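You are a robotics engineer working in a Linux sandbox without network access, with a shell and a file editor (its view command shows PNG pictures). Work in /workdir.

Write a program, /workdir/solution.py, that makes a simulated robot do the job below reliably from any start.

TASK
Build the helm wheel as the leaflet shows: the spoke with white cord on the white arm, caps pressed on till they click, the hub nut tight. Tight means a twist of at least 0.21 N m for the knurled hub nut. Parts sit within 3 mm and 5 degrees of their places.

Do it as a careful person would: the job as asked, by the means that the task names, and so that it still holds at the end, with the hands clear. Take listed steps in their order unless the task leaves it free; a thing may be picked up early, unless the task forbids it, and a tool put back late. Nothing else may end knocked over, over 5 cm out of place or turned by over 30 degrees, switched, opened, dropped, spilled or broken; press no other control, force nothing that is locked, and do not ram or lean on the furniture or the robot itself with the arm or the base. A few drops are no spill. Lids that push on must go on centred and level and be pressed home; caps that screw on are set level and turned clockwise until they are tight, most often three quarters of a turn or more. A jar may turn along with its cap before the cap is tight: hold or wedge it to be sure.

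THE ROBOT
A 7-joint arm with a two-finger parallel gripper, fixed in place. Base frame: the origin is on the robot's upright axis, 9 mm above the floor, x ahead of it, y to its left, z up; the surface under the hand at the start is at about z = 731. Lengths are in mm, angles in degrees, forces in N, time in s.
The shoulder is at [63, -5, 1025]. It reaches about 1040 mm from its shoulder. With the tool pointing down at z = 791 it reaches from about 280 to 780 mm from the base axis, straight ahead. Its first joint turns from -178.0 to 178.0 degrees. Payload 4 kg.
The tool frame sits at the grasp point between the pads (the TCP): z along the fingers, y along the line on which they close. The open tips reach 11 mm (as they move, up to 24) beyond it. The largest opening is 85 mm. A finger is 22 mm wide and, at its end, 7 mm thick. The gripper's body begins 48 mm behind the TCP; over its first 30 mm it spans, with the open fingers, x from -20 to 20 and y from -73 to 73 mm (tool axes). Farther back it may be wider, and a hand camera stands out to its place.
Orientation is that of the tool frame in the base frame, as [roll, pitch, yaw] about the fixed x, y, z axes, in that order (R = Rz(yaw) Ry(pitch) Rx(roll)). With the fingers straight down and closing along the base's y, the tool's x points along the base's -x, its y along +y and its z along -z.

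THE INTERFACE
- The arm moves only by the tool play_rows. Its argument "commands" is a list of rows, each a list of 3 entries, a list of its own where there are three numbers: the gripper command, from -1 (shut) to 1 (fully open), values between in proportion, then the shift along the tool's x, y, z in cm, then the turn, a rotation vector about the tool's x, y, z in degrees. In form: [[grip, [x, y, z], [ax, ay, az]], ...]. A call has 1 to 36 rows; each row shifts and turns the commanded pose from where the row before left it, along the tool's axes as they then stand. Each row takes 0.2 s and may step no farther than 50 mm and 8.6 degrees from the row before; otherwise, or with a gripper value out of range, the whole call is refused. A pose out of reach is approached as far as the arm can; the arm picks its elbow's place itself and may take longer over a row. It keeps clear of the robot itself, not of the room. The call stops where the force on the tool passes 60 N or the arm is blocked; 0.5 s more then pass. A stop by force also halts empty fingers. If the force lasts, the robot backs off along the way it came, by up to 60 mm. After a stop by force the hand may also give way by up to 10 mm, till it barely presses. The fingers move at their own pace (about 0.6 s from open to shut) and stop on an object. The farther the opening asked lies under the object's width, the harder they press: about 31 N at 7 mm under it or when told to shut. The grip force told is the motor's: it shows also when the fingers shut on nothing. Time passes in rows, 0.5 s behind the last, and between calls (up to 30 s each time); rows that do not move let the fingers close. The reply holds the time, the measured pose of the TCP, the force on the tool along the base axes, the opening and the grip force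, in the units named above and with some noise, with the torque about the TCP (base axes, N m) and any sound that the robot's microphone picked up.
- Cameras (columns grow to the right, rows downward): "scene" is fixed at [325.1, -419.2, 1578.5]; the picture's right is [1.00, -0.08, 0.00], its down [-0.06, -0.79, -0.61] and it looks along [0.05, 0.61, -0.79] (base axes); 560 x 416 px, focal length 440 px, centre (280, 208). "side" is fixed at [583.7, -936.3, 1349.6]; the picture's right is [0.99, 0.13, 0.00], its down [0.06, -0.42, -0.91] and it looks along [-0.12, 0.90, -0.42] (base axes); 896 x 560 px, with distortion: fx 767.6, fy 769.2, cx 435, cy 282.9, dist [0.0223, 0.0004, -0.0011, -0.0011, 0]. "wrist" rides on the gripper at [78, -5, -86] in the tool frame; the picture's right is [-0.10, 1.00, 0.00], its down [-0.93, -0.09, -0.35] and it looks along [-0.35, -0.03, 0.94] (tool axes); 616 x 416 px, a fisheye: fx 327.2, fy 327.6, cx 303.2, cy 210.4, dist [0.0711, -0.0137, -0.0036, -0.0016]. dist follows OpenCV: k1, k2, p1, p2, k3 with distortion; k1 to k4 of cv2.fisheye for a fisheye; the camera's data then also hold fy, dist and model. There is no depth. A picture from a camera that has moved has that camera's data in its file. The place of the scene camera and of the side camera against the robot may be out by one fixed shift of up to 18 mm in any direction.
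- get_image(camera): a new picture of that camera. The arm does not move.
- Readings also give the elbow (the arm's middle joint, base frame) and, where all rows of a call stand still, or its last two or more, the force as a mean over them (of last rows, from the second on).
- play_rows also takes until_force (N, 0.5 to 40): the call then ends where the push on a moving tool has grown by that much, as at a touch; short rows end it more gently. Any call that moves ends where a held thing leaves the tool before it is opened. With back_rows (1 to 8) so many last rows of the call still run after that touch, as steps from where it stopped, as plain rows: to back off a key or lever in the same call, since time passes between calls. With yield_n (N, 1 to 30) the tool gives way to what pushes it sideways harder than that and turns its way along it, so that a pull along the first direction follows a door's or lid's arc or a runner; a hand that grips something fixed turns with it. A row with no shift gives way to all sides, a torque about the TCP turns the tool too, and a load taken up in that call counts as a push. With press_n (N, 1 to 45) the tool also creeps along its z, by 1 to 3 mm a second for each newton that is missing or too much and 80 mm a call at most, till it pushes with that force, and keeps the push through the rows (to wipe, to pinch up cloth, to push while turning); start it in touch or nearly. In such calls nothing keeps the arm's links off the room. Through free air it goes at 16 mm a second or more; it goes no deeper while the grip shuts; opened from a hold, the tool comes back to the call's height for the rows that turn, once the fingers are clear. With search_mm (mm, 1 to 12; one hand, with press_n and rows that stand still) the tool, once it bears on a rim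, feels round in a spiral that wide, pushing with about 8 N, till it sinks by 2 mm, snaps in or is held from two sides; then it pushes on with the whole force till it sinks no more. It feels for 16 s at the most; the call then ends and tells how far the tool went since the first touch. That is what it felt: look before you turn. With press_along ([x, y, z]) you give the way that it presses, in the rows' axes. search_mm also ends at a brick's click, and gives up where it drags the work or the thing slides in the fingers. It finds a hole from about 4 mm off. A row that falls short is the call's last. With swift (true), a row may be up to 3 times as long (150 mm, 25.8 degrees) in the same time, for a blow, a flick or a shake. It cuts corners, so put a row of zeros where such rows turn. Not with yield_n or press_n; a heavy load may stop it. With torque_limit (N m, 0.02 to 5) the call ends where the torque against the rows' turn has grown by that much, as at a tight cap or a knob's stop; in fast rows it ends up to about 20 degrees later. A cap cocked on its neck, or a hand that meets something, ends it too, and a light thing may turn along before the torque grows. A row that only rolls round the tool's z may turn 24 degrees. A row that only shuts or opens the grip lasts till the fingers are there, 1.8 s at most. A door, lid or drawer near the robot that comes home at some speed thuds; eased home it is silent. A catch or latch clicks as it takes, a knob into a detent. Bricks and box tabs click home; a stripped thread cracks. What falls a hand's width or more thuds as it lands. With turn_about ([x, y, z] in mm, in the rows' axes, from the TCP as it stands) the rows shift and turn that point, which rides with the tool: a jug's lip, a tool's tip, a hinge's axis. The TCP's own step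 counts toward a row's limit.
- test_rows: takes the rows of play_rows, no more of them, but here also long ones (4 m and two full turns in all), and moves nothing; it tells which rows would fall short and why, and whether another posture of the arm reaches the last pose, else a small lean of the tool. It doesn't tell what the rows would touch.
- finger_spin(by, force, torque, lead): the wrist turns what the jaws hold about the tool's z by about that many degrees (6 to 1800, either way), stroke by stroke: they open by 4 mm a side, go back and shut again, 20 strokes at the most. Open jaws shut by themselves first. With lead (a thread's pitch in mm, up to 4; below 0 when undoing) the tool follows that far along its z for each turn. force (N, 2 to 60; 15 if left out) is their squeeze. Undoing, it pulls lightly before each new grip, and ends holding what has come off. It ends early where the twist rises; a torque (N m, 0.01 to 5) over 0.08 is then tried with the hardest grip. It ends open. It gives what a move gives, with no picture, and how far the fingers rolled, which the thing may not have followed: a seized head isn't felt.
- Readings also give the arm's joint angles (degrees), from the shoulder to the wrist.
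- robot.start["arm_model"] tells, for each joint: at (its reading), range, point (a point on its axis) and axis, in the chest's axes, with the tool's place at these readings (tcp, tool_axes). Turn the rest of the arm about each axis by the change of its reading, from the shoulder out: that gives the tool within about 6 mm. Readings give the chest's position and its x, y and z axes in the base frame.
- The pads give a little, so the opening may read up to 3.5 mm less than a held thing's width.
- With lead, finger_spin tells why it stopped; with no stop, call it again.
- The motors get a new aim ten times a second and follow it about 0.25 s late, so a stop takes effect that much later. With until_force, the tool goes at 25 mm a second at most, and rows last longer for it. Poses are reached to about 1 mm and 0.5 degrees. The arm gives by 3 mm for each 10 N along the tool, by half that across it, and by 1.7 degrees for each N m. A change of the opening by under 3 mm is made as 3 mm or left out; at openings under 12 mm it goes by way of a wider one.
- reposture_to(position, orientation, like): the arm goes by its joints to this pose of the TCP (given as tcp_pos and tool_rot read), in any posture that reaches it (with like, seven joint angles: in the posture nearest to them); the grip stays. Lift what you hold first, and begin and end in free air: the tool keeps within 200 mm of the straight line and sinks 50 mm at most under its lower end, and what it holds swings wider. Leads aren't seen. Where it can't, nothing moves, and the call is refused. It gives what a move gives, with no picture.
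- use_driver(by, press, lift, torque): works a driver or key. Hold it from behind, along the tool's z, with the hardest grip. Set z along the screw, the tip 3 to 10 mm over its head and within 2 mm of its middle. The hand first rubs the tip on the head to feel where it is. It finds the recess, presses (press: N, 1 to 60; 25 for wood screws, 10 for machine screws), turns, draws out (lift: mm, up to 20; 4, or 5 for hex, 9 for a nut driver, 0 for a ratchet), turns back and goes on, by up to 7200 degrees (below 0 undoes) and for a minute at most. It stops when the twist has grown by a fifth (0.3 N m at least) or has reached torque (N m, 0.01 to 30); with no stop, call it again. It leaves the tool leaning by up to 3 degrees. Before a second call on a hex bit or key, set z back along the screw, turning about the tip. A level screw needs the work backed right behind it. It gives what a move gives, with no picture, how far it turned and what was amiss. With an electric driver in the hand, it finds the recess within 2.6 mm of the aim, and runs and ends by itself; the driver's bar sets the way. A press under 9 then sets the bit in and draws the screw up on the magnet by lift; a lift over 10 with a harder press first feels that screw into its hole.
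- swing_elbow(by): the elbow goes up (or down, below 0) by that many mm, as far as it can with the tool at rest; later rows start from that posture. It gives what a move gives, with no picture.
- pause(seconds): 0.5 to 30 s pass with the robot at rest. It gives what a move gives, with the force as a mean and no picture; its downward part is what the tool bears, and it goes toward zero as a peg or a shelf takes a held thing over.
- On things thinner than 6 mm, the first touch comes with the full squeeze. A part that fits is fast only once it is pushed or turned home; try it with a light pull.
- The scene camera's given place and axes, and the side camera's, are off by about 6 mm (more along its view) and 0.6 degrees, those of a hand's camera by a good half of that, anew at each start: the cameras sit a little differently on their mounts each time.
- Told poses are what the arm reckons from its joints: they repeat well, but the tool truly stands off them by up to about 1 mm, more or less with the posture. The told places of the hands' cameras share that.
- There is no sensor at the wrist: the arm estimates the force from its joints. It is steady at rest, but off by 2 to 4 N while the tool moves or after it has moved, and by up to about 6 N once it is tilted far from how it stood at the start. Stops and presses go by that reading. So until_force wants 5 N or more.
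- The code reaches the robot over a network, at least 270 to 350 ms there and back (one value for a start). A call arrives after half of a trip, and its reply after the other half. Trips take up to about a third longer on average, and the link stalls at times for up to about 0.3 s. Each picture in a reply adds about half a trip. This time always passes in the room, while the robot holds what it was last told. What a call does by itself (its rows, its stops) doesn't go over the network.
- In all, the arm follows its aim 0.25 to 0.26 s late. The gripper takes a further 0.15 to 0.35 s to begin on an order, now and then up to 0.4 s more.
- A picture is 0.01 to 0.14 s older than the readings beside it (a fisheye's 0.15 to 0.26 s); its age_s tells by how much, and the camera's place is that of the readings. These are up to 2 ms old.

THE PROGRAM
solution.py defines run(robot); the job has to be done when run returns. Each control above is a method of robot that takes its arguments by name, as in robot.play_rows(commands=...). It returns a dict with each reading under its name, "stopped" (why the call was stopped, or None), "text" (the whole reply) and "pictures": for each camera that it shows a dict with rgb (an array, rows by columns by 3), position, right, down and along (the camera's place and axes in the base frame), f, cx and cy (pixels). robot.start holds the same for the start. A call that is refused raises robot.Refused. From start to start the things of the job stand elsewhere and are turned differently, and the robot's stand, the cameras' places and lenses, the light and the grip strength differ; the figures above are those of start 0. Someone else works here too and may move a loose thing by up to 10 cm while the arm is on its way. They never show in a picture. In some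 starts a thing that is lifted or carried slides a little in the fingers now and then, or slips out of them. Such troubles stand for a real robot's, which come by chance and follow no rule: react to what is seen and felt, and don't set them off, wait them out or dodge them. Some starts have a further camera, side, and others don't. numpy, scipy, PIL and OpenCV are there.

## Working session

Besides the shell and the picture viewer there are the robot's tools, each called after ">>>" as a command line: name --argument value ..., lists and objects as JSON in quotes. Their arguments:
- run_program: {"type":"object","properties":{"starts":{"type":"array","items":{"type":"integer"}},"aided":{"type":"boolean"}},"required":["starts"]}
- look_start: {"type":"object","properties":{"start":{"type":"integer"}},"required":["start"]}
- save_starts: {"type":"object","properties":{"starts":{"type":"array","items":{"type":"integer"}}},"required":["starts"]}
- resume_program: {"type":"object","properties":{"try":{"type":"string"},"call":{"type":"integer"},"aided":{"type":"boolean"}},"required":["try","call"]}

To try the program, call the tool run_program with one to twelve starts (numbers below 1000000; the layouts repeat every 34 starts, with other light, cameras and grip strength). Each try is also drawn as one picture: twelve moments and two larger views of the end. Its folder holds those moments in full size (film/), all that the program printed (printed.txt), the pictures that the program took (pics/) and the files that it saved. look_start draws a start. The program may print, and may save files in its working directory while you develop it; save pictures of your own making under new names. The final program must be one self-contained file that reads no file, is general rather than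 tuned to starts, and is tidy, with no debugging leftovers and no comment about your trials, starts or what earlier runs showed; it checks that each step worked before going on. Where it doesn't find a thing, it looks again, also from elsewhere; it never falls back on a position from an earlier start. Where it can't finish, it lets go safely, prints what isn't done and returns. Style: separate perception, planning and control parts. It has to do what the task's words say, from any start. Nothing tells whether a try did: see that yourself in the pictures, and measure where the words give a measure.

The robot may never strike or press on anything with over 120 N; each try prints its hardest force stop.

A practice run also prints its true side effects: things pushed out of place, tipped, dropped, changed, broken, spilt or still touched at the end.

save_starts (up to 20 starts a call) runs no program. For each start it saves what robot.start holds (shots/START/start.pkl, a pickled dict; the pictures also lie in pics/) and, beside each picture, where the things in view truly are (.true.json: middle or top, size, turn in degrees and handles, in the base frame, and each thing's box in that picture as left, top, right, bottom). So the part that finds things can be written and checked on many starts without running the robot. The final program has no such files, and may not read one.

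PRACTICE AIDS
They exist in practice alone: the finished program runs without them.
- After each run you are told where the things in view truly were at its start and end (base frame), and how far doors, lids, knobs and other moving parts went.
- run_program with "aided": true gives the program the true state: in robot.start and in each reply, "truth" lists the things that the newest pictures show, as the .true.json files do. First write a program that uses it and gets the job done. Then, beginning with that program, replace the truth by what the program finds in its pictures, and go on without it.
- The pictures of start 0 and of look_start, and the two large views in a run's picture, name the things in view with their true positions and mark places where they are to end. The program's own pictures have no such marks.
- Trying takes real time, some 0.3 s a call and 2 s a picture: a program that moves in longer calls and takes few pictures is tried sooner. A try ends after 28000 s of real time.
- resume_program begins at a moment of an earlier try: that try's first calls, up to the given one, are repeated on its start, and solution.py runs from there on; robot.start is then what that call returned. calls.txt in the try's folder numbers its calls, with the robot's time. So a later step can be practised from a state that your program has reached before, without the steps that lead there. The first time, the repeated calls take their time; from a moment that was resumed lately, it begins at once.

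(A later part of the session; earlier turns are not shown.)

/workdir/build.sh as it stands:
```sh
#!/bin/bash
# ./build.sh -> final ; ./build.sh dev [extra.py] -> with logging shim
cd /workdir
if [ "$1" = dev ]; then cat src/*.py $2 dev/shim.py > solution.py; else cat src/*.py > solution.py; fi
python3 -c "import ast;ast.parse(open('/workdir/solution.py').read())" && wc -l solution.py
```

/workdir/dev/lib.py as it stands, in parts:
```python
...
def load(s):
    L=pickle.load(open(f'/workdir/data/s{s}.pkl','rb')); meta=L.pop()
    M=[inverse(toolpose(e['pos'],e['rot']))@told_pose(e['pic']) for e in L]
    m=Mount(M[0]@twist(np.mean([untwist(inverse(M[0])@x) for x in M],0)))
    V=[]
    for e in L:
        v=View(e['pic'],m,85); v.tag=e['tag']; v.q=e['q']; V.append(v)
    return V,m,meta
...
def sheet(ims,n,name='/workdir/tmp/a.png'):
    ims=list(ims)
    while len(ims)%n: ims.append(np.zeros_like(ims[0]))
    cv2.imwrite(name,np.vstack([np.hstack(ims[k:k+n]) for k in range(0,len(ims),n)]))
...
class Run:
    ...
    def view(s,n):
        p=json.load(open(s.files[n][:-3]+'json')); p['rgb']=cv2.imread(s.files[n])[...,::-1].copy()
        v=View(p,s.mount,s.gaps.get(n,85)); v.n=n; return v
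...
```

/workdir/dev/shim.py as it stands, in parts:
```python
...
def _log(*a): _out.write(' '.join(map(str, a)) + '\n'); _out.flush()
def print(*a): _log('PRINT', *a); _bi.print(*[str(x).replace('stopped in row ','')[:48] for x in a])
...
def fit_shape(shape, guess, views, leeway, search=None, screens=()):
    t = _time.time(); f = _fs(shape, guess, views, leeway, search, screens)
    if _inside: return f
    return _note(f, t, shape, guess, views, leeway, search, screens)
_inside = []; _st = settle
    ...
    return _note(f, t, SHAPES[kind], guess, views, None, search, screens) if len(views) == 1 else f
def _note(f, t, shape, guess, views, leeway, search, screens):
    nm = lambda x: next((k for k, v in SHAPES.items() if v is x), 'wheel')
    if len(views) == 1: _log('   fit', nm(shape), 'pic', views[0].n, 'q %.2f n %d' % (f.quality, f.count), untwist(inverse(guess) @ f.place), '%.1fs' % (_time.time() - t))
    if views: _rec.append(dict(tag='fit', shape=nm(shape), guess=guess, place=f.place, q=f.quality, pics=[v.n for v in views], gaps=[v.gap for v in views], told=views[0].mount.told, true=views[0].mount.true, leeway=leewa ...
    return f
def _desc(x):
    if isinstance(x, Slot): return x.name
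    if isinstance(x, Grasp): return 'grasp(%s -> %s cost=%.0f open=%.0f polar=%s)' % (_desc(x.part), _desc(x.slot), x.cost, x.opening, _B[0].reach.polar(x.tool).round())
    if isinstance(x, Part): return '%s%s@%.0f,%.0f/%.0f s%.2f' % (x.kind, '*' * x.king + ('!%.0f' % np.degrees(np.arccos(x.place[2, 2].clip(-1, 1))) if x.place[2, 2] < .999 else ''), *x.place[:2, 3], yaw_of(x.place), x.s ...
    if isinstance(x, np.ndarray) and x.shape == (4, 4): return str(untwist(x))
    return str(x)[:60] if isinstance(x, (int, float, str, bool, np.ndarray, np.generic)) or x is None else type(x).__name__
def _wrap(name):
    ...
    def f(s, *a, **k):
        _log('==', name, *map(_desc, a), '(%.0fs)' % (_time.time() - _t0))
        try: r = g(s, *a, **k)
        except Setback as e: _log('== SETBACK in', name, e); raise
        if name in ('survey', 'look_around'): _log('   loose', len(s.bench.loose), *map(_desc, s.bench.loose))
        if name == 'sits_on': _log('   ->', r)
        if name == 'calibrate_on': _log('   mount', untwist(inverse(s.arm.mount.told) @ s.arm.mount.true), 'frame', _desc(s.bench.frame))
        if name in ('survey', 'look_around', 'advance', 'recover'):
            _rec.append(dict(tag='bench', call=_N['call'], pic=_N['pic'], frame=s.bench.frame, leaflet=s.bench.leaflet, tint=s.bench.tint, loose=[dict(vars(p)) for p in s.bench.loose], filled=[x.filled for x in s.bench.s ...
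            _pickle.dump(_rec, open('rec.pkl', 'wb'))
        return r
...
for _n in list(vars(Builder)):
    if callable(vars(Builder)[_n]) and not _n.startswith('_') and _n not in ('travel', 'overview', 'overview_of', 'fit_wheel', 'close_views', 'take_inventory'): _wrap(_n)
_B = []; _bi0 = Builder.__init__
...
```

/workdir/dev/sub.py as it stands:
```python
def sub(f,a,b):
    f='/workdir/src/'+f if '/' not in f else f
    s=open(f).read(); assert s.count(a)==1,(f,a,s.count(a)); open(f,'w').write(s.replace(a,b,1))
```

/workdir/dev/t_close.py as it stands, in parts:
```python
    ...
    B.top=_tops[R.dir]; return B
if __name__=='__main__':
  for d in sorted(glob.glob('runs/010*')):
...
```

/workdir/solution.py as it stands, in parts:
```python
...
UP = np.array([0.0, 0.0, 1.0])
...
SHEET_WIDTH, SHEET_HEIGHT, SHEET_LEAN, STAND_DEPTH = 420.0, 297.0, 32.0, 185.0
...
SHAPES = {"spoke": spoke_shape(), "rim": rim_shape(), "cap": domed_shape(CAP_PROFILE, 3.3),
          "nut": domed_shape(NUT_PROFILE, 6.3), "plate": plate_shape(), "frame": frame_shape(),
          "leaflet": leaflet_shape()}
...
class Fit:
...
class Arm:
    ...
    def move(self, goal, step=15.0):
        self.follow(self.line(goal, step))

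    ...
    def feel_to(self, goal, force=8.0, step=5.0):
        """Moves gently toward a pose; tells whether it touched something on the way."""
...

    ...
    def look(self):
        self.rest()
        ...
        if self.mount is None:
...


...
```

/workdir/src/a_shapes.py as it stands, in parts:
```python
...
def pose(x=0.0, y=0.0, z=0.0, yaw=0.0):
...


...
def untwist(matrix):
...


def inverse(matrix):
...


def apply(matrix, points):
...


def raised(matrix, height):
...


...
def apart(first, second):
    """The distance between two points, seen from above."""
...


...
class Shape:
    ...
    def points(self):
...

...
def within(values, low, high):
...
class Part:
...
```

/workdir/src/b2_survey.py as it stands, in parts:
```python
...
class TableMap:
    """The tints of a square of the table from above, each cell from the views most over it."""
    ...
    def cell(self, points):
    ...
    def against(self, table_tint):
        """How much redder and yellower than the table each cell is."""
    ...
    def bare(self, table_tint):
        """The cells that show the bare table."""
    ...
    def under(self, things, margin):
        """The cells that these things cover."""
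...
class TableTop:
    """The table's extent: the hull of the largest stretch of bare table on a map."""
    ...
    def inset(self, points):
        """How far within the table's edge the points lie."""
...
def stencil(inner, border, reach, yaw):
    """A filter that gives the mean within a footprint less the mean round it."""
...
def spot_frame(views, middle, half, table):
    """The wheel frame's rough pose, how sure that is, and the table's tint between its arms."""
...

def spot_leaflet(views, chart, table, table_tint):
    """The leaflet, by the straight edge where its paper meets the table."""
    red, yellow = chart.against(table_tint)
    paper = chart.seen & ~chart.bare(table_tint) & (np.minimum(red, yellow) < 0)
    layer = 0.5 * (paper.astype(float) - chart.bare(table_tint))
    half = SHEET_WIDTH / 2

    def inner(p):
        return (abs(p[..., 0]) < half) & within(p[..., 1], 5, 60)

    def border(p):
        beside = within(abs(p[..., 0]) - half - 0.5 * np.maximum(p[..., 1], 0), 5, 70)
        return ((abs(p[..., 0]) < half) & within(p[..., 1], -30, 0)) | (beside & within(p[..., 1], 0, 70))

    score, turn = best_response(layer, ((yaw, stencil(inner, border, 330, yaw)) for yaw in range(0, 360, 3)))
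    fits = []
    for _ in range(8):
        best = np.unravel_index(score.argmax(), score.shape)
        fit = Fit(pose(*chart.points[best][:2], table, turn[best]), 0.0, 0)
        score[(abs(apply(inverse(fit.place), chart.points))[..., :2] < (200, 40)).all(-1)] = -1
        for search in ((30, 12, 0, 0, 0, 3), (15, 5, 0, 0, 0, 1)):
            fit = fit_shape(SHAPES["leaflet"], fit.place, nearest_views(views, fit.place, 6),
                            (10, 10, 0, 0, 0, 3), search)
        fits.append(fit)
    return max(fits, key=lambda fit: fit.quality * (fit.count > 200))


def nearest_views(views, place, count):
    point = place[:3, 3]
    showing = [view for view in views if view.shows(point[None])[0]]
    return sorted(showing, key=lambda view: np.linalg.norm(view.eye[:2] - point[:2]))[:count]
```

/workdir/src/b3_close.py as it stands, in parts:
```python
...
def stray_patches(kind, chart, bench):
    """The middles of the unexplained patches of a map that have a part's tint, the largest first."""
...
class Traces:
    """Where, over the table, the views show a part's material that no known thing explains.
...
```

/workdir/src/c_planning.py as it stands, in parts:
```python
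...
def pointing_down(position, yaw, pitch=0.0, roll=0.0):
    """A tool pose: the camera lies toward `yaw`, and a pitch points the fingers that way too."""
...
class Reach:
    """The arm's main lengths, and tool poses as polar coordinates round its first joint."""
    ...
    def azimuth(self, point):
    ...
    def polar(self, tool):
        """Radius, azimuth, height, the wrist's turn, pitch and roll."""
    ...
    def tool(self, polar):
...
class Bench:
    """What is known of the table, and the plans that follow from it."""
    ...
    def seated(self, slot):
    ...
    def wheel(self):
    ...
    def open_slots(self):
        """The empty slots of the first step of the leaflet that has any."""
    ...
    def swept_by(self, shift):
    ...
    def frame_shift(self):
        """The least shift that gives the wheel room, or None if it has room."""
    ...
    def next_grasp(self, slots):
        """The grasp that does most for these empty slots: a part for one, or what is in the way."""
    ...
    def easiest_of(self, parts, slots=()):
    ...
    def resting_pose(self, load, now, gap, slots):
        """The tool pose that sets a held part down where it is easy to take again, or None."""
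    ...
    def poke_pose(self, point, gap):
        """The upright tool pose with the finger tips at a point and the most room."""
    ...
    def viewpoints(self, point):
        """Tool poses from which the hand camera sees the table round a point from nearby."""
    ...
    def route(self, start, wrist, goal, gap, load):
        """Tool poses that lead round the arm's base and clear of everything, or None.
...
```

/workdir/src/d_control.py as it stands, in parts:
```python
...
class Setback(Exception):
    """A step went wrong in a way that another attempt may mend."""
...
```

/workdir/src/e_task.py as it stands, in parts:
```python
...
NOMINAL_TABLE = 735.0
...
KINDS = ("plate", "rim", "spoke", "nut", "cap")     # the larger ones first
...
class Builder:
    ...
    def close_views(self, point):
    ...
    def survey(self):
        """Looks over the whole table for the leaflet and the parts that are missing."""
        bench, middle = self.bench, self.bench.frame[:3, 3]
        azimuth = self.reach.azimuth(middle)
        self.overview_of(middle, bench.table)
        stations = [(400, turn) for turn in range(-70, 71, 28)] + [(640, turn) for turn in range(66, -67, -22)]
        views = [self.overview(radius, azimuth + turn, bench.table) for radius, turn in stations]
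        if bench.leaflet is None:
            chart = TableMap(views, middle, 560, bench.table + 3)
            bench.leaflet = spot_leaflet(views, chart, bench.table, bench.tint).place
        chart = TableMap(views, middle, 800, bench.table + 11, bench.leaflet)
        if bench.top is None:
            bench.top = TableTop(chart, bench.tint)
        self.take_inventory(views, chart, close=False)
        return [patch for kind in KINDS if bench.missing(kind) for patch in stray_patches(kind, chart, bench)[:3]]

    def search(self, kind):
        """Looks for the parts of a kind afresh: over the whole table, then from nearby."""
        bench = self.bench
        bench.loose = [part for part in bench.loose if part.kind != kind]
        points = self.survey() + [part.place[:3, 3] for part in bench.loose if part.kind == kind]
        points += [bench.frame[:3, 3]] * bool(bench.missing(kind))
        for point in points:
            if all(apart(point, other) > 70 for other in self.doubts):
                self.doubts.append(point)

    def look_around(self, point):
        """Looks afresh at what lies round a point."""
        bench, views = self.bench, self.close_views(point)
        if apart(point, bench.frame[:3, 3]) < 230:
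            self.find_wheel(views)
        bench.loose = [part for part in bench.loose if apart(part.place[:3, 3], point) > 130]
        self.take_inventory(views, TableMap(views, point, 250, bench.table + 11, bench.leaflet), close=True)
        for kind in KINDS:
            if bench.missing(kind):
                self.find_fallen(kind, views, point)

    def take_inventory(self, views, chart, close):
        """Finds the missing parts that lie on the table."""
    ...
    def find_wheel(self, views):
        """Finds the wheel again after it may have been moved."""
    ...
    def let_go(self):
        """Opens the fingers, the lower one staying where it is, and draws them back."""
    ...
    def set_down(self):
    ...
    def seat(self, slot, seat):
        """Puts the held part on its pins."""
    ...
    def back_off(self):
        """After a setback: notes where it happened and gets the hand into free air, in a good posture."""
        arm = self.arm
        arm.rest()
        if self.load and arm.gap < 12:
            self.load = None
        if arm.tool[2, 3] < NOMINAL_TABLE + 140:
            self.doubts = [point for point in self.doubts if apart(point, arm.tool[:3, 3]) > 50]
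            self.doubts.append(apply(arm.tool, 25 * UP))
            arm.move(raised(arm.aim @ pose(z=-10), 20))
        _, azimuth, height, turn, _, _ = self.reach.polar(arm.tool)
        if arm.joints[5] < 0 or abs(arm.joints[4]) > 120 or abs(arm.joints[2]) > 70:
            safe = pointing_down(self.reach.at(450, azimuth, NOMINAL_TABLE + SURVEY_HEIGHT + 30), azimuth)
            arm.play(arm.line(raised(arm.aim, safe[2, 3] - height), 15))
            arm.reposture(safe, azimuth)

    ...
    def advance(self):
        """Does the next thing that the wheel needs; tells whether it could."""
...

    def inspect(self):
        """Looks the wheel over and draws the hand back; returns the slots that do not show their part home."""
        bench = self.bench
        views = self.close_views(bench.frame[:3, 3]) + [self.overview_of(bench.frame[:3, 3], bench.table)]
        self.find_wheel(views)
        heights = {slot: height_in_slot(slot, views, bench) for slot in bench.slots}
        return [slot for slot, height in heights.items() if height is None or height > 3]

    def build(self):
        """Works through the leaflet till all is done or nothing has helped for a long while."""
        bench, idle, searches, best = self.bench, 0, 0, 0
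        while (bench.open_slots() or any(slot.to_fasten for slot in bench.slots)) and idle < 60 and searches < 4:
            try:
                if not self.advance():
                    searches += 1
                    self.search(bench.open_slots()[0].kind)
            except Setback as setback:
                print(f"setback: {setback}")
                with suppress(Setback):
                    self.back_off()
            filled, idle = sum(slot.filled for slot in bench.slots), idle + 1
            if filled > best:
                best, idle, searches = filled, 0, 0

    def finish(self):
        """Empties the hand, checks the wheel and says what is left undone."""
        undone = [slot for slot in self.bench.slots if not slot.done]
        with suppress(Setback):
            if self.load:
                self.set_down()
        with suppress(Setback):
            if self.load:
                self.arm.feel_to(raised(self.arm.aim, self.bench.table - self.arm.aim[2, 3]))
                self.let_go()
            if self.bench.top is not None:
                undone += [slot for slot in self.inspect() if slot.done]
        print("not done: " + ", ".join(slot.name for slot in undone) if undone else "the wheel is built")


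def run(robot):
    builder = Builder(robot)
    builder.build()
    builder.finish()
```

View /workdir/tmp/a.png

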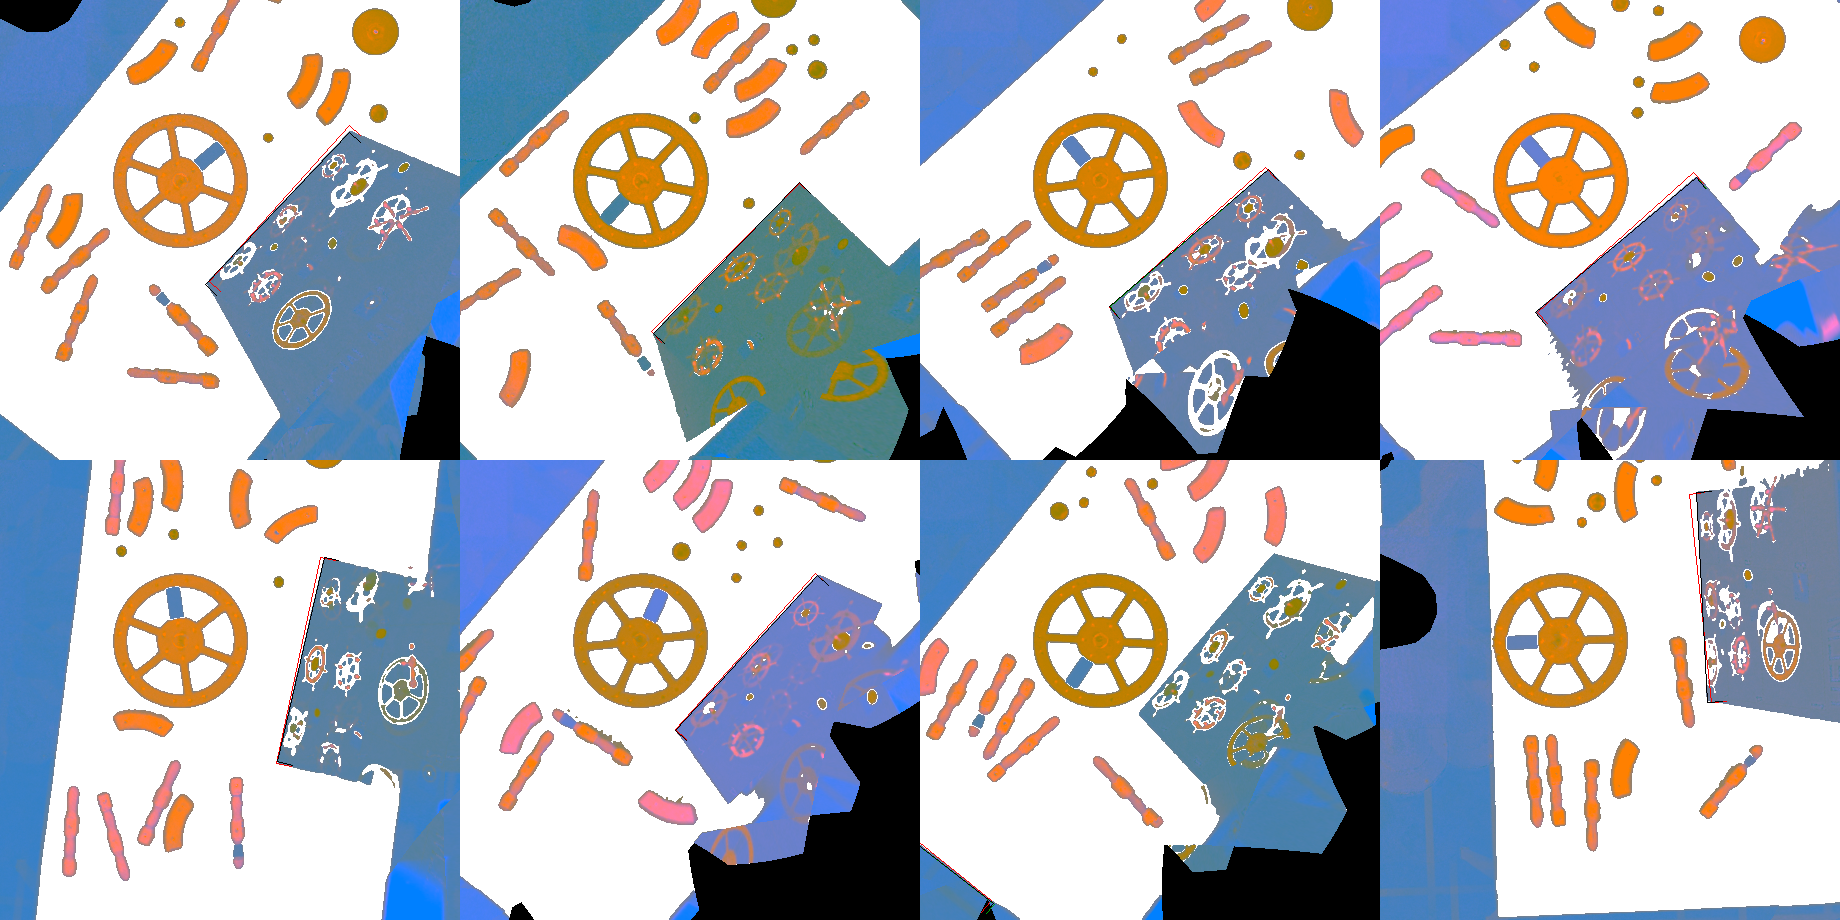

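```bash
cd /workdir && cat dev/sub.py && cat > tmp/e.py <<'E'
exec(open('dev/sub.py').read())
s=open('src/b2_survey.py').read()
a=s.index('def spot_leaflet'); b=s.index('def nearest_views')
s=s[:a]+'''def spot_leaflet(views, middle, table_tint):
    """The leaflet's pose, by the straight edge where its paper meets the table; or None."""
    chart, half = TableMap(views, middle, 640, middle[2] + 3), SHEET_WIDTH / 2
    pale = chart.seen & ~chart.bare(table_tint) & (np.minimum(*chart.against(table_tint)) < 0)
    paper = ndimage.binary_fill_holes(pale & (TableTop(chart, table_tint).depth > 12))

    def inner(p):
        return (abs(p[..., 0]) < half) & within(p[..., 1], 0, 60)

    def border(p):
        beside = within(abs(p[..., 0]) - half - 0.5 * np.maximum(p[..., 1], 0), 5, 70)
        return ((abs(p[..., 0]) < half) & within(p[..., 1], -30, 0)) | (beside & within(p[..., 1], 0, 70))

    score, turn = best_response(paper, ((yaw, stencil(inner, border, 330, yaw)) for yaw in range(0, 360, 3)))
    best = np.unravel_index(score.argmax(), score.shape)
    place = pose(*chart.points[best][:2], middle[2], turn[best])
    for search in ((30, 12, 0, 0, 0, 3), (15, 5, 0, 0, 0, 1)):
        place = fit_shape(SHAPES["leaflet"], place, nearest_views(views, place, 6), (10, 10, 0, 0, 0, 3), search).place
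    return place if score[best] > 0.5 else None


'''+s[b:]
open('src/b2_survey.py','w').write(s)
sub('src/e_task.py','''            chart = TableMap(views, middle, 560, bench.table + 3)
            bench.leaflet = spot_leaflet(views, chart, bench.table, bench.tint).place
''','''            bench.leaflet = spot_leaflet(views, middle, bench.tint)
        if bench.leaflet is None:
            raise Setback("the leaflet was not found")
''')
E
python3 tmp/e.py
cat > dev/t_leaf.py <<'E'
__name__='x'; exec(open('/workdir/dev/t_close.py').read())
_b=best_response; keep=[]
def best_response(*a):
    r=_b(*a); keep.append(r[0].max()); return r
_f=fit_shape; last=[]
def fit_shape(*a,**k): f=_f(*a,**k); last.append((a[1],f)); return f
def go(tag,V,F,tt):
    last.clear(); t0=time.time(); f=spot_leaflet(V,F[:3,3],tt)
    print(tag,'%.0fs'%(time.time()-t0),'%.2f'%keep[-1],apply(inverse(f),F[:3,3]).round(),untwist(inverse(last[0][0])@f).round(1),'%.2f'%last[-1][1].quality,flush=True)
if sys.argv[1]=='old':
    cal=pickle.load(open('data/cal.pkl','rb'))
    for s in [0,1,3,4,8,9,12,13,14,21,22,31]:
        V,m,meta=load(s); m.true,T=cal[s]; V=V[:11]; go(s,V,T,spot_frame(V,T[:3,3],160,T[2,3])[2])
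else:
    for d in sorted(glob.glob(f'runs/{sys.argv[1]}*')):
        R=Run(d[5:]); b=[b for b in R.benches if b['leaflet'] is not None][0]; n=b['pic']; go(d[5:],[R.view(k) for k in range(n-12,n+1)],b['frame'],b['tint'])
E
(python3 dev/t_leaf.py old > tmp/l1.txt 2>&1 &) ; python3 dev/t_leaf.py 010; sleep 20; cat tmp/l1.txt
```

```text
def sub(f,a,b):
    f='/workdir/src/'+f if '/' not in f else f
    s=open(f).read(); assert s.count(a)==1,(f,a,s.count(a)); open(f,'w').write(s.replace(a,b,1))
010_start0 8s 0.95 [ -92. -179.   -0.] [-13.1   1.    0.   -0.   -0.   -1.7] 0.80
010_start1 7s 0.96 [  -9. -232.    0.] [-0.5  1.1  0.   0.  -0.  -0.8] 0.79
010_start14 8s 0.96 [ -59. -203.   -0.] [6.2 1.8 0.  0.  0.  1.1] 0.83
010_start21 8s 0.89 [-22. 357.  -0.] [11.1 21.2  0.   0.  -0.  -0.8] 0.56
010_start22 8s 0.97 [ -16. -243.   -0.] [ 2.5  2.3  0.  -0.  -0.   0.9] 0.78
010_start3 8s 0.98 [-125. -174.    0.] [-1.8  2.7  0.   0.  -0.   0.5] 0.77
010_start4 7s 0.96 [-145. -153.    0.] [ 1.9  1.5  0.  -0.  -0.   1.2] 0.76
010_start9 6s 0.85 [ -71. -287.    0.] [-2.2  0.4  0.   0.  -0.  -0.1] 0.69
0 7s 0.96 [ -92. -179.   -0.] [-9.8  1.3  0.   0.  -0.  -1.7] 0.78
1 8s 0.96 [  -9. -232.   -0.] [ 2.5  1.2  0.   0.  -0.  -0.9] 0.78
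3 7s 0.99 [-125. -174.    0.] [-4.7  2.7  0.   0.  -0.   0.6] 0.80
4 7s 0.96 [-145. -153.   -0.] [ 2.   1.6  0.  -0.  -0.   1.2] 0.79
8 7s 0.83 [ -37. -249.   -0.] [ 2.6 -2.   0.  -0.  -0.   1.5] 0.65
9 7s 0.85 [ -71. -286.    0.] [-2.   0.1  0.   0.  -0.  -0.1] 0.67
12 7s 0.99 [ -78. -240.   -0.] [-5.3  1.6  0.  -0.  -0.  -0.6] 0.56
13 7s 0.98 [ -11. -231.   -0.] [ 5.9  2.1  0.   0.  -0.   0.8] 0.84
14 5s 0.97 [ -59. -204.   -0.] [3.7 2.1 0.  0.  0.  1.1] 0.85
21 5s 0.89 [  -7. -170.   -0.] [ 0.6  3.3  0.   0.  -0.   1.9] 0.84
22 6s 0.97 [ -17. -244.   -0.] [ 4.6  2.4  0.   0.  -0.   0.9] 0.85
```

```bash
cd /workdir && cat > tmp/e.py <<'E'
exec(open('dev/sub.py').read())
sub('b2_survey.py','''    paper = ndimage.binary_fill_holes(pale & (TableTop(chart, table_tint).depth > 12))
''','''    on_table = TableTop(chart, table_tint).depth > 12
    paper = np.where(on_table, ndimage.binary_fill_holes(pale & on_table), 0.5)
''')
E
python3 tmp/e.py; (python3 dev/t_leaf.py old > tmp/l1.txt 2>&1 &) ; python3 dev/t_leaf.py 010; sleep 30; cat tmp/l1.txt; cat dev/t_plan.py
```

```text
010_start0 7s 0.95 [ -92. -179.   -0.] [-13.1   1.    0.   -0.   -0.   -1.7] 0.80
010_start1 7s 0.96 [  -9. -232.    0.] [-0.5  1.1  0.   0.  -0.  -0.8] 0.79
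010_start14 6s 0.96 [ -59. -203.   -0.] [6.2 1.8 0.  0.  0.  1.1] 0.83
010_start21 7s 0.89 [  -2. -170.    0.] [-1.4  3.   0.   0.   0.   1.9] 0.82
010_start22 7s 0.97 [ -16. -243.   -0.] [ 2.5  2.3  0.  -0.  -0.   0.9] 0.78
010_start3 7s 0.98 [-125. -174.    0.] [-1.8  2.7  0.   0.  -0.   0.5] 0.77
010_start4 6s 0.96 [-145. -153.    0.] [ 1.9  1.5  0.  -0.  -0.   1.2] 0.76
010_start9 6s 0.85 [ -71. -287.    0.] [-2.2  0.4  0.   0.  -0.  -0.1] 0.69
0 7s 0.96 [ -92. -179.   -0.] [-9.8  1.3  0.   0.  -0.  -1.7] 0.78
1 6s 0.96 [  -9. -232.   -0.] [ 2.5  1.2  0.   0.  -0.  -0.9] 0.78
3 6s 0.99 [-125. -174.    0.] [-4.7  2.7  0.   0.  -0.   0.6] 0.80
4 7s 0.96 [-145. -153.   -0.] [ 2.   1.6  0.  -0.  -0.   1.2] 0.79
8 6s 0.83 [ -37. -249.   -0.] [ 2.6 -2.   0.  -0.  -0.   1.5] 0.65
9 6s 0.85 [ -71. -286.    0.] [-2.   0.1  0.   0.  -0.  -0.1] 0.67
12 6s 0.99 [ -78. -240.   -0.] [-5.3  1.6  0.  -0.  -0.  -0.6] 0.56
13 6s 0.98 [ -11. -231.   -0.] [ 5.9  2.1  0.   0.  -0.   0.8] 0.84
14 5s 0.97 [ -59. -204.   -0.] [3.7 2.1 0.  0.  0.  1.1] 0.85
21 4s 0.89 [  -7. -170.   -0.] [ 0.6  3.3  0.   0.  -0.   1.9] 0.84
22 5s 0.97 [ -17. -244.   -0.] [ 4.6  2.4  0.   0.  -0.   0.9] 0.85
31 6s 0.99 [  15. -215.    0.] [-0.9  1.3  0.   0.   0.  -0.5] 0.77
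exec(open('/workdir/dev/lib.py').read())
import os
cal=pickle.load(open('data/cal.pkl','rb')); PP=pickle.load(open('data/parts.pkl','rb')); ims=[]
for s in [int(a) for a in sys.argv[1:]] or [0,1,3,4,8,9,12,13,14,21,22,31]:
    V,m,meta=load(s); m.true,T=cal[s]; V=V[:11]
    F,sc,tt=spot_frame(V,T[:3,3],160,T[2,3]); L,parts=PP[s]
    chart=TableMap(V,T[:3,3],780,T[2,3]+11,L)
    b=Bench(Reach(pickle.load(open(f'shots/{s}/start.pkl','rb')))); b.frame=T; b.leaflet=L; b.tint=tt; b.top=TableTop(chart,tt)
    b.loose=[Part(k,p,.8) for k,p in parts if b.top.inset(p[:3,3])>0]; [p for p in b.loose if p.kind=='spoke'][s%6].king=True
    im=np.dstack([(b.top.depth>0)*200+55]*3).astype(np.uint8)
    for p in b.loose+b.wheel()+[Part('leaflet',L)]: im[chart.under([p],4)]=(90,90,90)
    now=pointing_down(T[:3,3]+[0,0,300],b.reach.azimuth(T[:3,3])); out=[]; t0=time.time(); tmax=0
    def go(goal,gap,load):
        global now
        r=b.route(now,goal,gap,load)
        if r is None: out.append('NOROUTE')
        elif load:
            c=np.array([chart.cell(t[:3,3])[::-1] for t in [now]+r]).astype(np.int32); cv2.polylines(im,[c],False,{'spoke':(0,0,255),'rim':(255,0,0)}.get(load.kind,(0,160,0)),2)
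            h=max(t[2,3] for t in r)-max(now[2,3],goal[2,3])
            if h>1: out.append('+%d'%h)
        now=goal
    for _,step in groupby(b.slots,key=lambda x:(x.kind,x.king)):
        step=list(step)
        for it in range(20):
            empty=[x for x in step if not x.filled]
            if not empty: break
            t1=time.time(); sh=b.frame_shift()
            if sh is not None and not b.swept_by(sh): b.frame=pose(*sh)@b.frame; out.append('SHIFT%d'%np.linalg.norm(sh)); continue
            g=b.next_grasp(empty) if sh is None else b.easiest_of(b.swept_by(sh))
            if g is None: out.append('NOGRASP '+empty[0].name); break
            go(g.tool@pose(z=-45),g.opening,None); now=raised(g.tool,30); b.loose.remove(g.part); ld=replace(g.part,place=g.held)
            pl=b.reach.polar(g.tool); out.append('%s%d'%(g.part.kind[0],g.cost)+('(p%d r%d)'%(pl[4],pl[5]) if abs(pl[4:]).max()>1 else ''))
            if g.slot:
                go(raised(b.frame@b.seating(g.slot,g.held)[1]@inverse(g.held),g.slot.entry-g.slot.seat[2,3]+10),g.width,ld); g.slot.filled=True
            else:
                t=b.resting_pose(ld,now,g.width,empty)
                if t is None: out.append('NOROOM'); break
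                out.append('DOWN'); go(raised(t,30),g.width,ld); b.loose.append(replace(ld,place=t@ld.place))
            now=raised(now,10); tmax=max(tmax,time.time()-t1)
    print(s,'%.0fs max %.0f'%(time.time()-t0,tmax),' '.join(out),flush=True)
    im=cv2.resize(im[60:-60,60:-60],None,fx=.6,fy=.6,interpolation=cv2.INTER_AREA); cv2.putText(im,str(s),(5,18),0,.6,(0,0,255),2); ims.append(im)
sheet(ims,4)
```

```bash
cd /workdir
cat > dev/t_plan.py <<'E'
exec(open('/workdir/dev/lib.py').read())
import os
cal=pickle.load(open('data/cal.pkl','rb')); PP=pickle.load(open('data/parts.pkl','rb')); ims=[]
def bench(s):
    V,m,meta=load(s); m.true,T=cal[s]; V=V[:11]
    F,sc,tt=spot_frame(V,T[:3,3],160,T[2,3]); L,parts=PP[s]
    chart=TableMap(V,T[:3,3],780,T[2,3]+11,L)
    b=Bench(Reach(pickle.load(open(f'shots/{s}/start.pkl','rb')))); b.frame=T; b.leaflet=L; b.tint=tt; b.top=TableTop(chart,tt)
    b.loose=[Part(k,p,.8) for k,p in parts if b.top.inset(p[:3,3])>0]; [p for p in b.loose if p.kind=='spoke'][s%6].king=True
    return b,chart
if __name__=='__main__':
  for s in [int(a) for a in sys.argv[1:]] or [0,1,3,4,8,9,12,13,14,21,22,31]:
    b,chart=bench(s); T=b.frame
    im=np.dstack([(b.top.depth>0)*200+55]*3).astype(np.uint8)
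    for p in b.loose+b.wheel()+[Part('leaflet',b.leaflet)]: im[chart.under([p],4)]=(90,90,90)
    now=pointing_down(T[:3,3]+[0,0,300],b.reach.azimuth(T[:3,3])); out=[]; t0=time.time(); tmax=0
    out.append('vp'+''.join(str(len(list(b.viewpoints(p.place[:3,3])))) for p in b.loose+b.wheel()))
    def go(goal,gap,load):
        global now
        r=b.route(now,b.reach.polar(now)[3],goal,gap,load)
        if r is None: out.append('NOROUTE')
        elif load:
            c=np.array([chart.cell(t[:3,3])[::-1] for t in [now]+r]).astype(np.int32); cv2.polylines(im,[c],False,{'spoke':(0,0,255),'rim':(255,0,0)}.get(load.kind,(0,160,0)),2)
            h=max(t[2,3] for t in r)-max(now[2,3],goal[2,3])
            if h>1: out.append('+%d'%h)
        now=goal
    for it in range(50):
            empty=b.open_slots()
            if not empty: break
            t1=time.time(); sh=b.frame_shift()
            if sh is not None and not b.swept_by(sh):
                go(raised(b.poke_pose(apply(b.frame,30*UP),12),45),30,None); b.frame=pose(*sh)@b.frame; out.append('SHIFT%d'%np.linalg.norm(sh)); continue
            g=b.next_grasp(empty) if sh is None else b.easiest_of(b.swept_by(sh))
            if g is None: out.append('NOGRASP '+empty[0].name); break
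            go(g.tool@pose(z=-45),g.opening,None); now=raised(g.tool,30); b.loose.remove(g.part); ld=replace(g.part,place=g.held)
            pl=b.reach.polar(g.tool); out.append('%s%d'%(g.part.kind[0],g.cost)+('(p%d r%d)'%(pl[4],pl[5]) if abs(pl[4:]).max()>1 else ''))
            if g.slot:
                go(raised(b.frame@g.seat@inverse(g.held),g.slot.rise+10),g.width,ld); g.slot.filled=True
                if g.slot.kind=='cap': now=raised(now,20); go(raised(b.poke_pose(apply(b.seated(g.slot).place,14*UP),0),25),22,None)
            else:
                t=b.resting_pose(ld,now,g.width,empty)
                if t is None: out.append('NOROOM'); break
                out.append('DOWN'); go(raised(t,30),g.width,ld); b.loose.append(replace(ld,place=t@ld.place))
                for v in b.viewpoints(t[:3,3]): go(v,85,None)
            now=raised(now,10); tmax=max(tmax,time.time()-t1)
    print(s,'%.0fs max %.0f'%(time.time()-t0,tmax),' '.join(out),flush=True)
    im=cv2.resize(im[60:-60,60:-60],None,fx=.6,fy=.6,interpolation=cv2.INTER_AREA); cv2.putText(im,str(s),(5,18),0,.6,(0,0,255),2); ims.append(im)
  sheet(ims,3)
E
export OMP_NUM_THREADS=1 OPENBLAS_NUM_THREADS=1; (python3 dev/t_plan.py 12 13 14 21 22 31 > tmp/l1.txt 2>&1 &) ; timeout 560 python3 dev/t_plan.py 0 1 3 4 8 9;  cat tmp/l1.txt
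```

```text
0 24s max 3 vp444444444444444444444 SHIFT14 s10 +39 s8 s8 s12 s20(p7 r0) s84(p23 r13) r12 r13 r14 r16 +7 r14 +7 r45 +7 c6 c6 c9 c11 c9 c11 p10 n85(p8 r0) DOWN n10
1 18s max 2 vp444444444444444444444 r77 DOWN s13 s7 s9 s12 s15 c76 DOWN s29(p-15 r0) +39 r13 +7 r13 r14 r14 +7 r14 +7 r37(p24 r0) +7 c6 c8 c7 c10 c9 c14 p11 n11
3 26s max 3 vp444444444444444444444 s76 DOWN SHIFT34 s10 s8 s9 s11 s14 s31(p16 r0) r11 r12 r14 +7 r15 r14 +22 r77(p31 r0) +7 c5 c8 c10 c7 c10 c12 p18(p8 r0) n11
4 26s max 3 vp444444444444444444444 s76 DOWN SHIFT30 s11 s6 s9 s12 s12 s107(p31 r0) DOWN s19 r11 r13 r13 +7 r15 r14 +7 r23(p8 r0) +7 c5 c7 c8 c10 c10 c12 p10 n10
8 21s max 3 vp444444444444444444444 s12 s8 s12 s13 c75 DOWN s8 s76 DOWN s13 r12 r13 r14 +7 r13 +7 r19(p8 r0) +7 r41(p0 r-7) c6 c6 c8 c9 c11 c19(p8 r0) p44(p31 r0) n10
9 18s max 3 vp444444444444444444444 SHIFT74 s12 s8 s12 s13 s35(p0 r-7) s43(p-8 r-7) r11 +7 r13 r14 +7 r12 +7 r14 +7 r15 +7 c7 c6 c9 c8 c10 c11 p11 n11
12 23s max 4 vp444444444444444444444 s79 DOWN s10 s10 s10 s11 s13 s14 r11 r13 +7 r14 +7 r13 +7 r15 +7 r22(p8 r0) +7 c6 c8 c7 c11 c9 c11 p18(p8 r0) n10
13 19s max 3 vp444444444444444444444 s9 s8 s13 s14 s38 r76 DOWN s51(p32 r0) r11 r12 +7 r14 +7 r13 +8 r14 +7 r56(p40 r0) +7 c5 c7 c8 c10 c10 c20(p8 r0) p10 n10
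14 25s max 4 vp444444444444444444444 s9 s11 s12 s12 s20(p8 r0) s64(p0 r14) r11 r15 +7 r13 +7 r14 +7 r87(p24 r-14) +7 r103(p40 r0) +7 c6 c7 c8 c10 c10 c38(p24 r0) p10 n83(p8 r0) DOWN n10
21 23s max 3 vp444444444444444444444 SHIFT42 s25(p-15 r0) s12 s9 +14 s14 s72(p15 r13) s189(p23 r13) DOWN s18 r12 r14 r12 +7 r16 r16 +7 r21(p8 r0) +7 c5 c7 c8 c9 c10 c12 p26(p15 r0) n10
22 18s max 4 vp444444444444444444444 s9 s11 s11 s16 s16 s22(p-8 r0) r11 r12 r13 +7 r15 +7 r14 +23 r15 +7 c6 c8 c7 c10 c9 c14 p36(p24 r0) n11
31 18s max 5 vp444444444444444444444 s9 s6 s12 s11 +39 s14 s27(p-8 r0) r14 +7 r14 r15 r14 +7 r12 +7 r21(p7 r0) +7 c8 c5 c10 c7 c10 c12 p18(p8 r0) n10
```

```bash
cd /workdir && ls shots | wc -l; python3 - <<'E'
import json,glob,collections
c=collections.Counter()
for f in glob.glob('shots/*/pics/*.true.json'):
    d=json.load(open(f))
    for t in (d if isinstance(d,list) else d.get('things',[])):
        c[(t['name'],round(t.get('tilt',-1)/10)*10, round(t['foot_top_z'][1]-t['foot_top_z'][0]))]+=1
for k,v in sorted(c.items()): print(k,v)
E
ls shots | tr '\n' ' '
```

```text
34
('hub plate', 0, 16) 102
('king spoke', 0, 20) 102
('pin cap', 0, 14) 156
('pin cap', 0, 15) 48
('rim piece', 0, 20) 612
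('spoke', 0, 20) 510
('wheel frame', 0, 54) 99
('wheel frame', 0, 55) 3
0 1 10 11 12 13 14 15 16 17 18 19 2 20 21 22 23 24 25 26 27 28 29 3 30 31 32 33 4 5 6 7 8 9 
```

```bash
cd /workdir && cat > tmp/e.py <<'E'
exec(open('dev/sub.py').read())
f='e_task.py'
sub(f,'''        """Looks over the whole table for the leaflet and the parts that are missing."""''','''        """Looks over the whole table for the leaflet and the parts; returns the points that need a closer look."""''')
sub(f,'''        self.take_inventory(views, chart, close=False)
        return [patch for kind in KINDS if bench.missing(kind) for patch in stray_patches(kind, chart, bench)[:3]]
''','''        bench.loose = []
        self.take_inventory(views, chart, close=False)
        missing = [kind for kind in KINDS if bench.missing(kind)]
        return ([part.place[:3, 3] for part in bench.loose if part.score < 0.72]
                + [patch for kind in missing for patch in stray_patches(kind, chart, bench)[:3]]
                + [middle] * bool(missing))
''')
s=open('src/'+f).read(); a=s.index('    def search(self'); b=s.index('    def look_around')
s=s[:a]+'''    def search(self):
        """Takes stock afresh: of the whole table, then from nearby of the parts that come next."""
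        bench = self.bench
        points = self.survey()
        points += [part.place[:3, 3] for slot in bench.open_slots()[:1] for part in bench.loose
                   if part.kind == slot.kind]
        for point in points:
            if all(apart(point, other) > 70 for other in self.doubts):
                self.doubts.append(point)

'''+s[b:]
a=s.index('    def inspect(self'); b=s.index('def run(robot)')
s=s[:a]+'''    def inspect(self):
        """Looks the wheel over; returns the slots that do not show their part home."""
        bench = self.bench
        views = self.close_views(bench.frame[:3, 3])
        self.find_wheel(views)
        heights = {slot: height_in_slot(slot, views, bench) for slot in bench.slots}
        return [slot for slot, height in heights.items() if height is None or height > 3]

    def build(self):
        """Works through the leaflet till all is done or nothing has helped for a long while."""
        bench, steps, setbacks, searches, best = self.bench, 0, 0, 0, 0
        while (bench.open_slots() or any(slot.to_fasten for slot in bench.slots)) and steps < 70 and searches < 4:
            try:
                if (setbacks > 4 and bench.top and not self.load) or not self.advance():
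                    setbacks, searches = 0, searches + 1
                    self.search()
            except Setback as setback:
                print(f"setback: {setback}")
                setbacks += 1
                with suppress(Setback):
                    self.back_off()
            filled, steps = sum(slot.filled for slot in bench.slots), steps + 1
            if filled > best:
                best, steps, setbacks, searches = filled, 0, 0, 0

    def finish(self):
        """Empties the hand, checks the wheel, draws the hand back and says what is left undone."""
        arm, bench = self.arm, self.bench
        undone = [slot for slot in bench.slots if not slot.done]
        with suppress(Setback):
            if self.load:
                self.set_down()
        with suppress(Setback):
            if self.load:
                arm.feel_to(raised(arm.aim, bench.table - arm.aim[2, 3]))
                self.let_go()
            if bench.top:
                undone += [slot for slot in self.inspect() if slot.done]
        with suppress(Setback):
            arm.move(raised(arm.aim, max(NOMINAL_TABLE + 200 - arm.aim[2, 3], 0)))
        print("not done: " + ", ".join(slot.name for slot in undone) if undone else "the wheel is built")


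'''+s[b:]
open('src/'+f,'w').write(s)
sub(f,'''        _, azimuth, height, turn, _, _ = self.reach.polar(arm.tool)
''','''        _, azimuth, height = self.reach.polar(arm.tool)[:3]
''')
f='/workdir/dev/shim.py'
sub(f,'''        if name == 'sits_on': _log('   ->', r)
''','''        if name in ('lower_into', 'fetch'): _log('   ->', name, r)
        if name == 'inspect': _log('   -> inspect', [x.name for x in r])
''')
sub(f,"'advance', 'recover'):","'advance', 'back_off', 'inspect'):")
sub(f,"'close_views', 'take_inventory')","'close_views', 'take_inventory', 'check_load', 'shows_seated')")
sub(f,"        _log('==', name,","        if name not in ('advance', 'fetch'): _log('==', name,")
sub(f,'''def _note(''','''_fh = fit_held
def fit_held(kind, guess, view):
    t = _time.time(); _inside.append(1); f = _fh(kind, guess, view); _inside.pop()
    return _note(f, t, SHAPES[kind], guess, [view], None, None, ())
_hs = height_in_slot; _lastq = []
def height_in_slot(slot, views, bench):
    _inside.append(1); _lastq.clear(); h = _hs(slot, views, bench); _inside.pop()
    _log('   height', slot.name, 'pics', views[0].n, len(views), 'q %.2f' % max(_lastq), h if h is None else round(h, 1)); return h
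_tf = Traces.find
def _find(s, hints):
    t = _time.time(); _inside.append(1); _lastq.clear(); p = _tf(s, hints); _inside.pop()
    _log('   traces', s.kind, 'pics', s.views[0].n, _desc(p), p and untwist(p.place), 'maxq %.2f' % max(_lastq), '%.0fs' % (_time.time() - t))
    if p: _note(Fit(p.place, p.score, 0), t, SHAPES[s.kind], p.place, s.views, None, None, ())
    return p
Traces.find = _find
def _note(''')
sub(f,"    if _inside: return f\n","    if _inside: _lastq.append(f.quality); return f\n")
E
python3 tmp/e.py && ./build.sh dev && python3 -c "import solution" && rm -f out.txt; python3 -m pyflakes solution.py 2>&1 | head
```

```text
2153 solution.py
python3.13: No module named pyflakes
```

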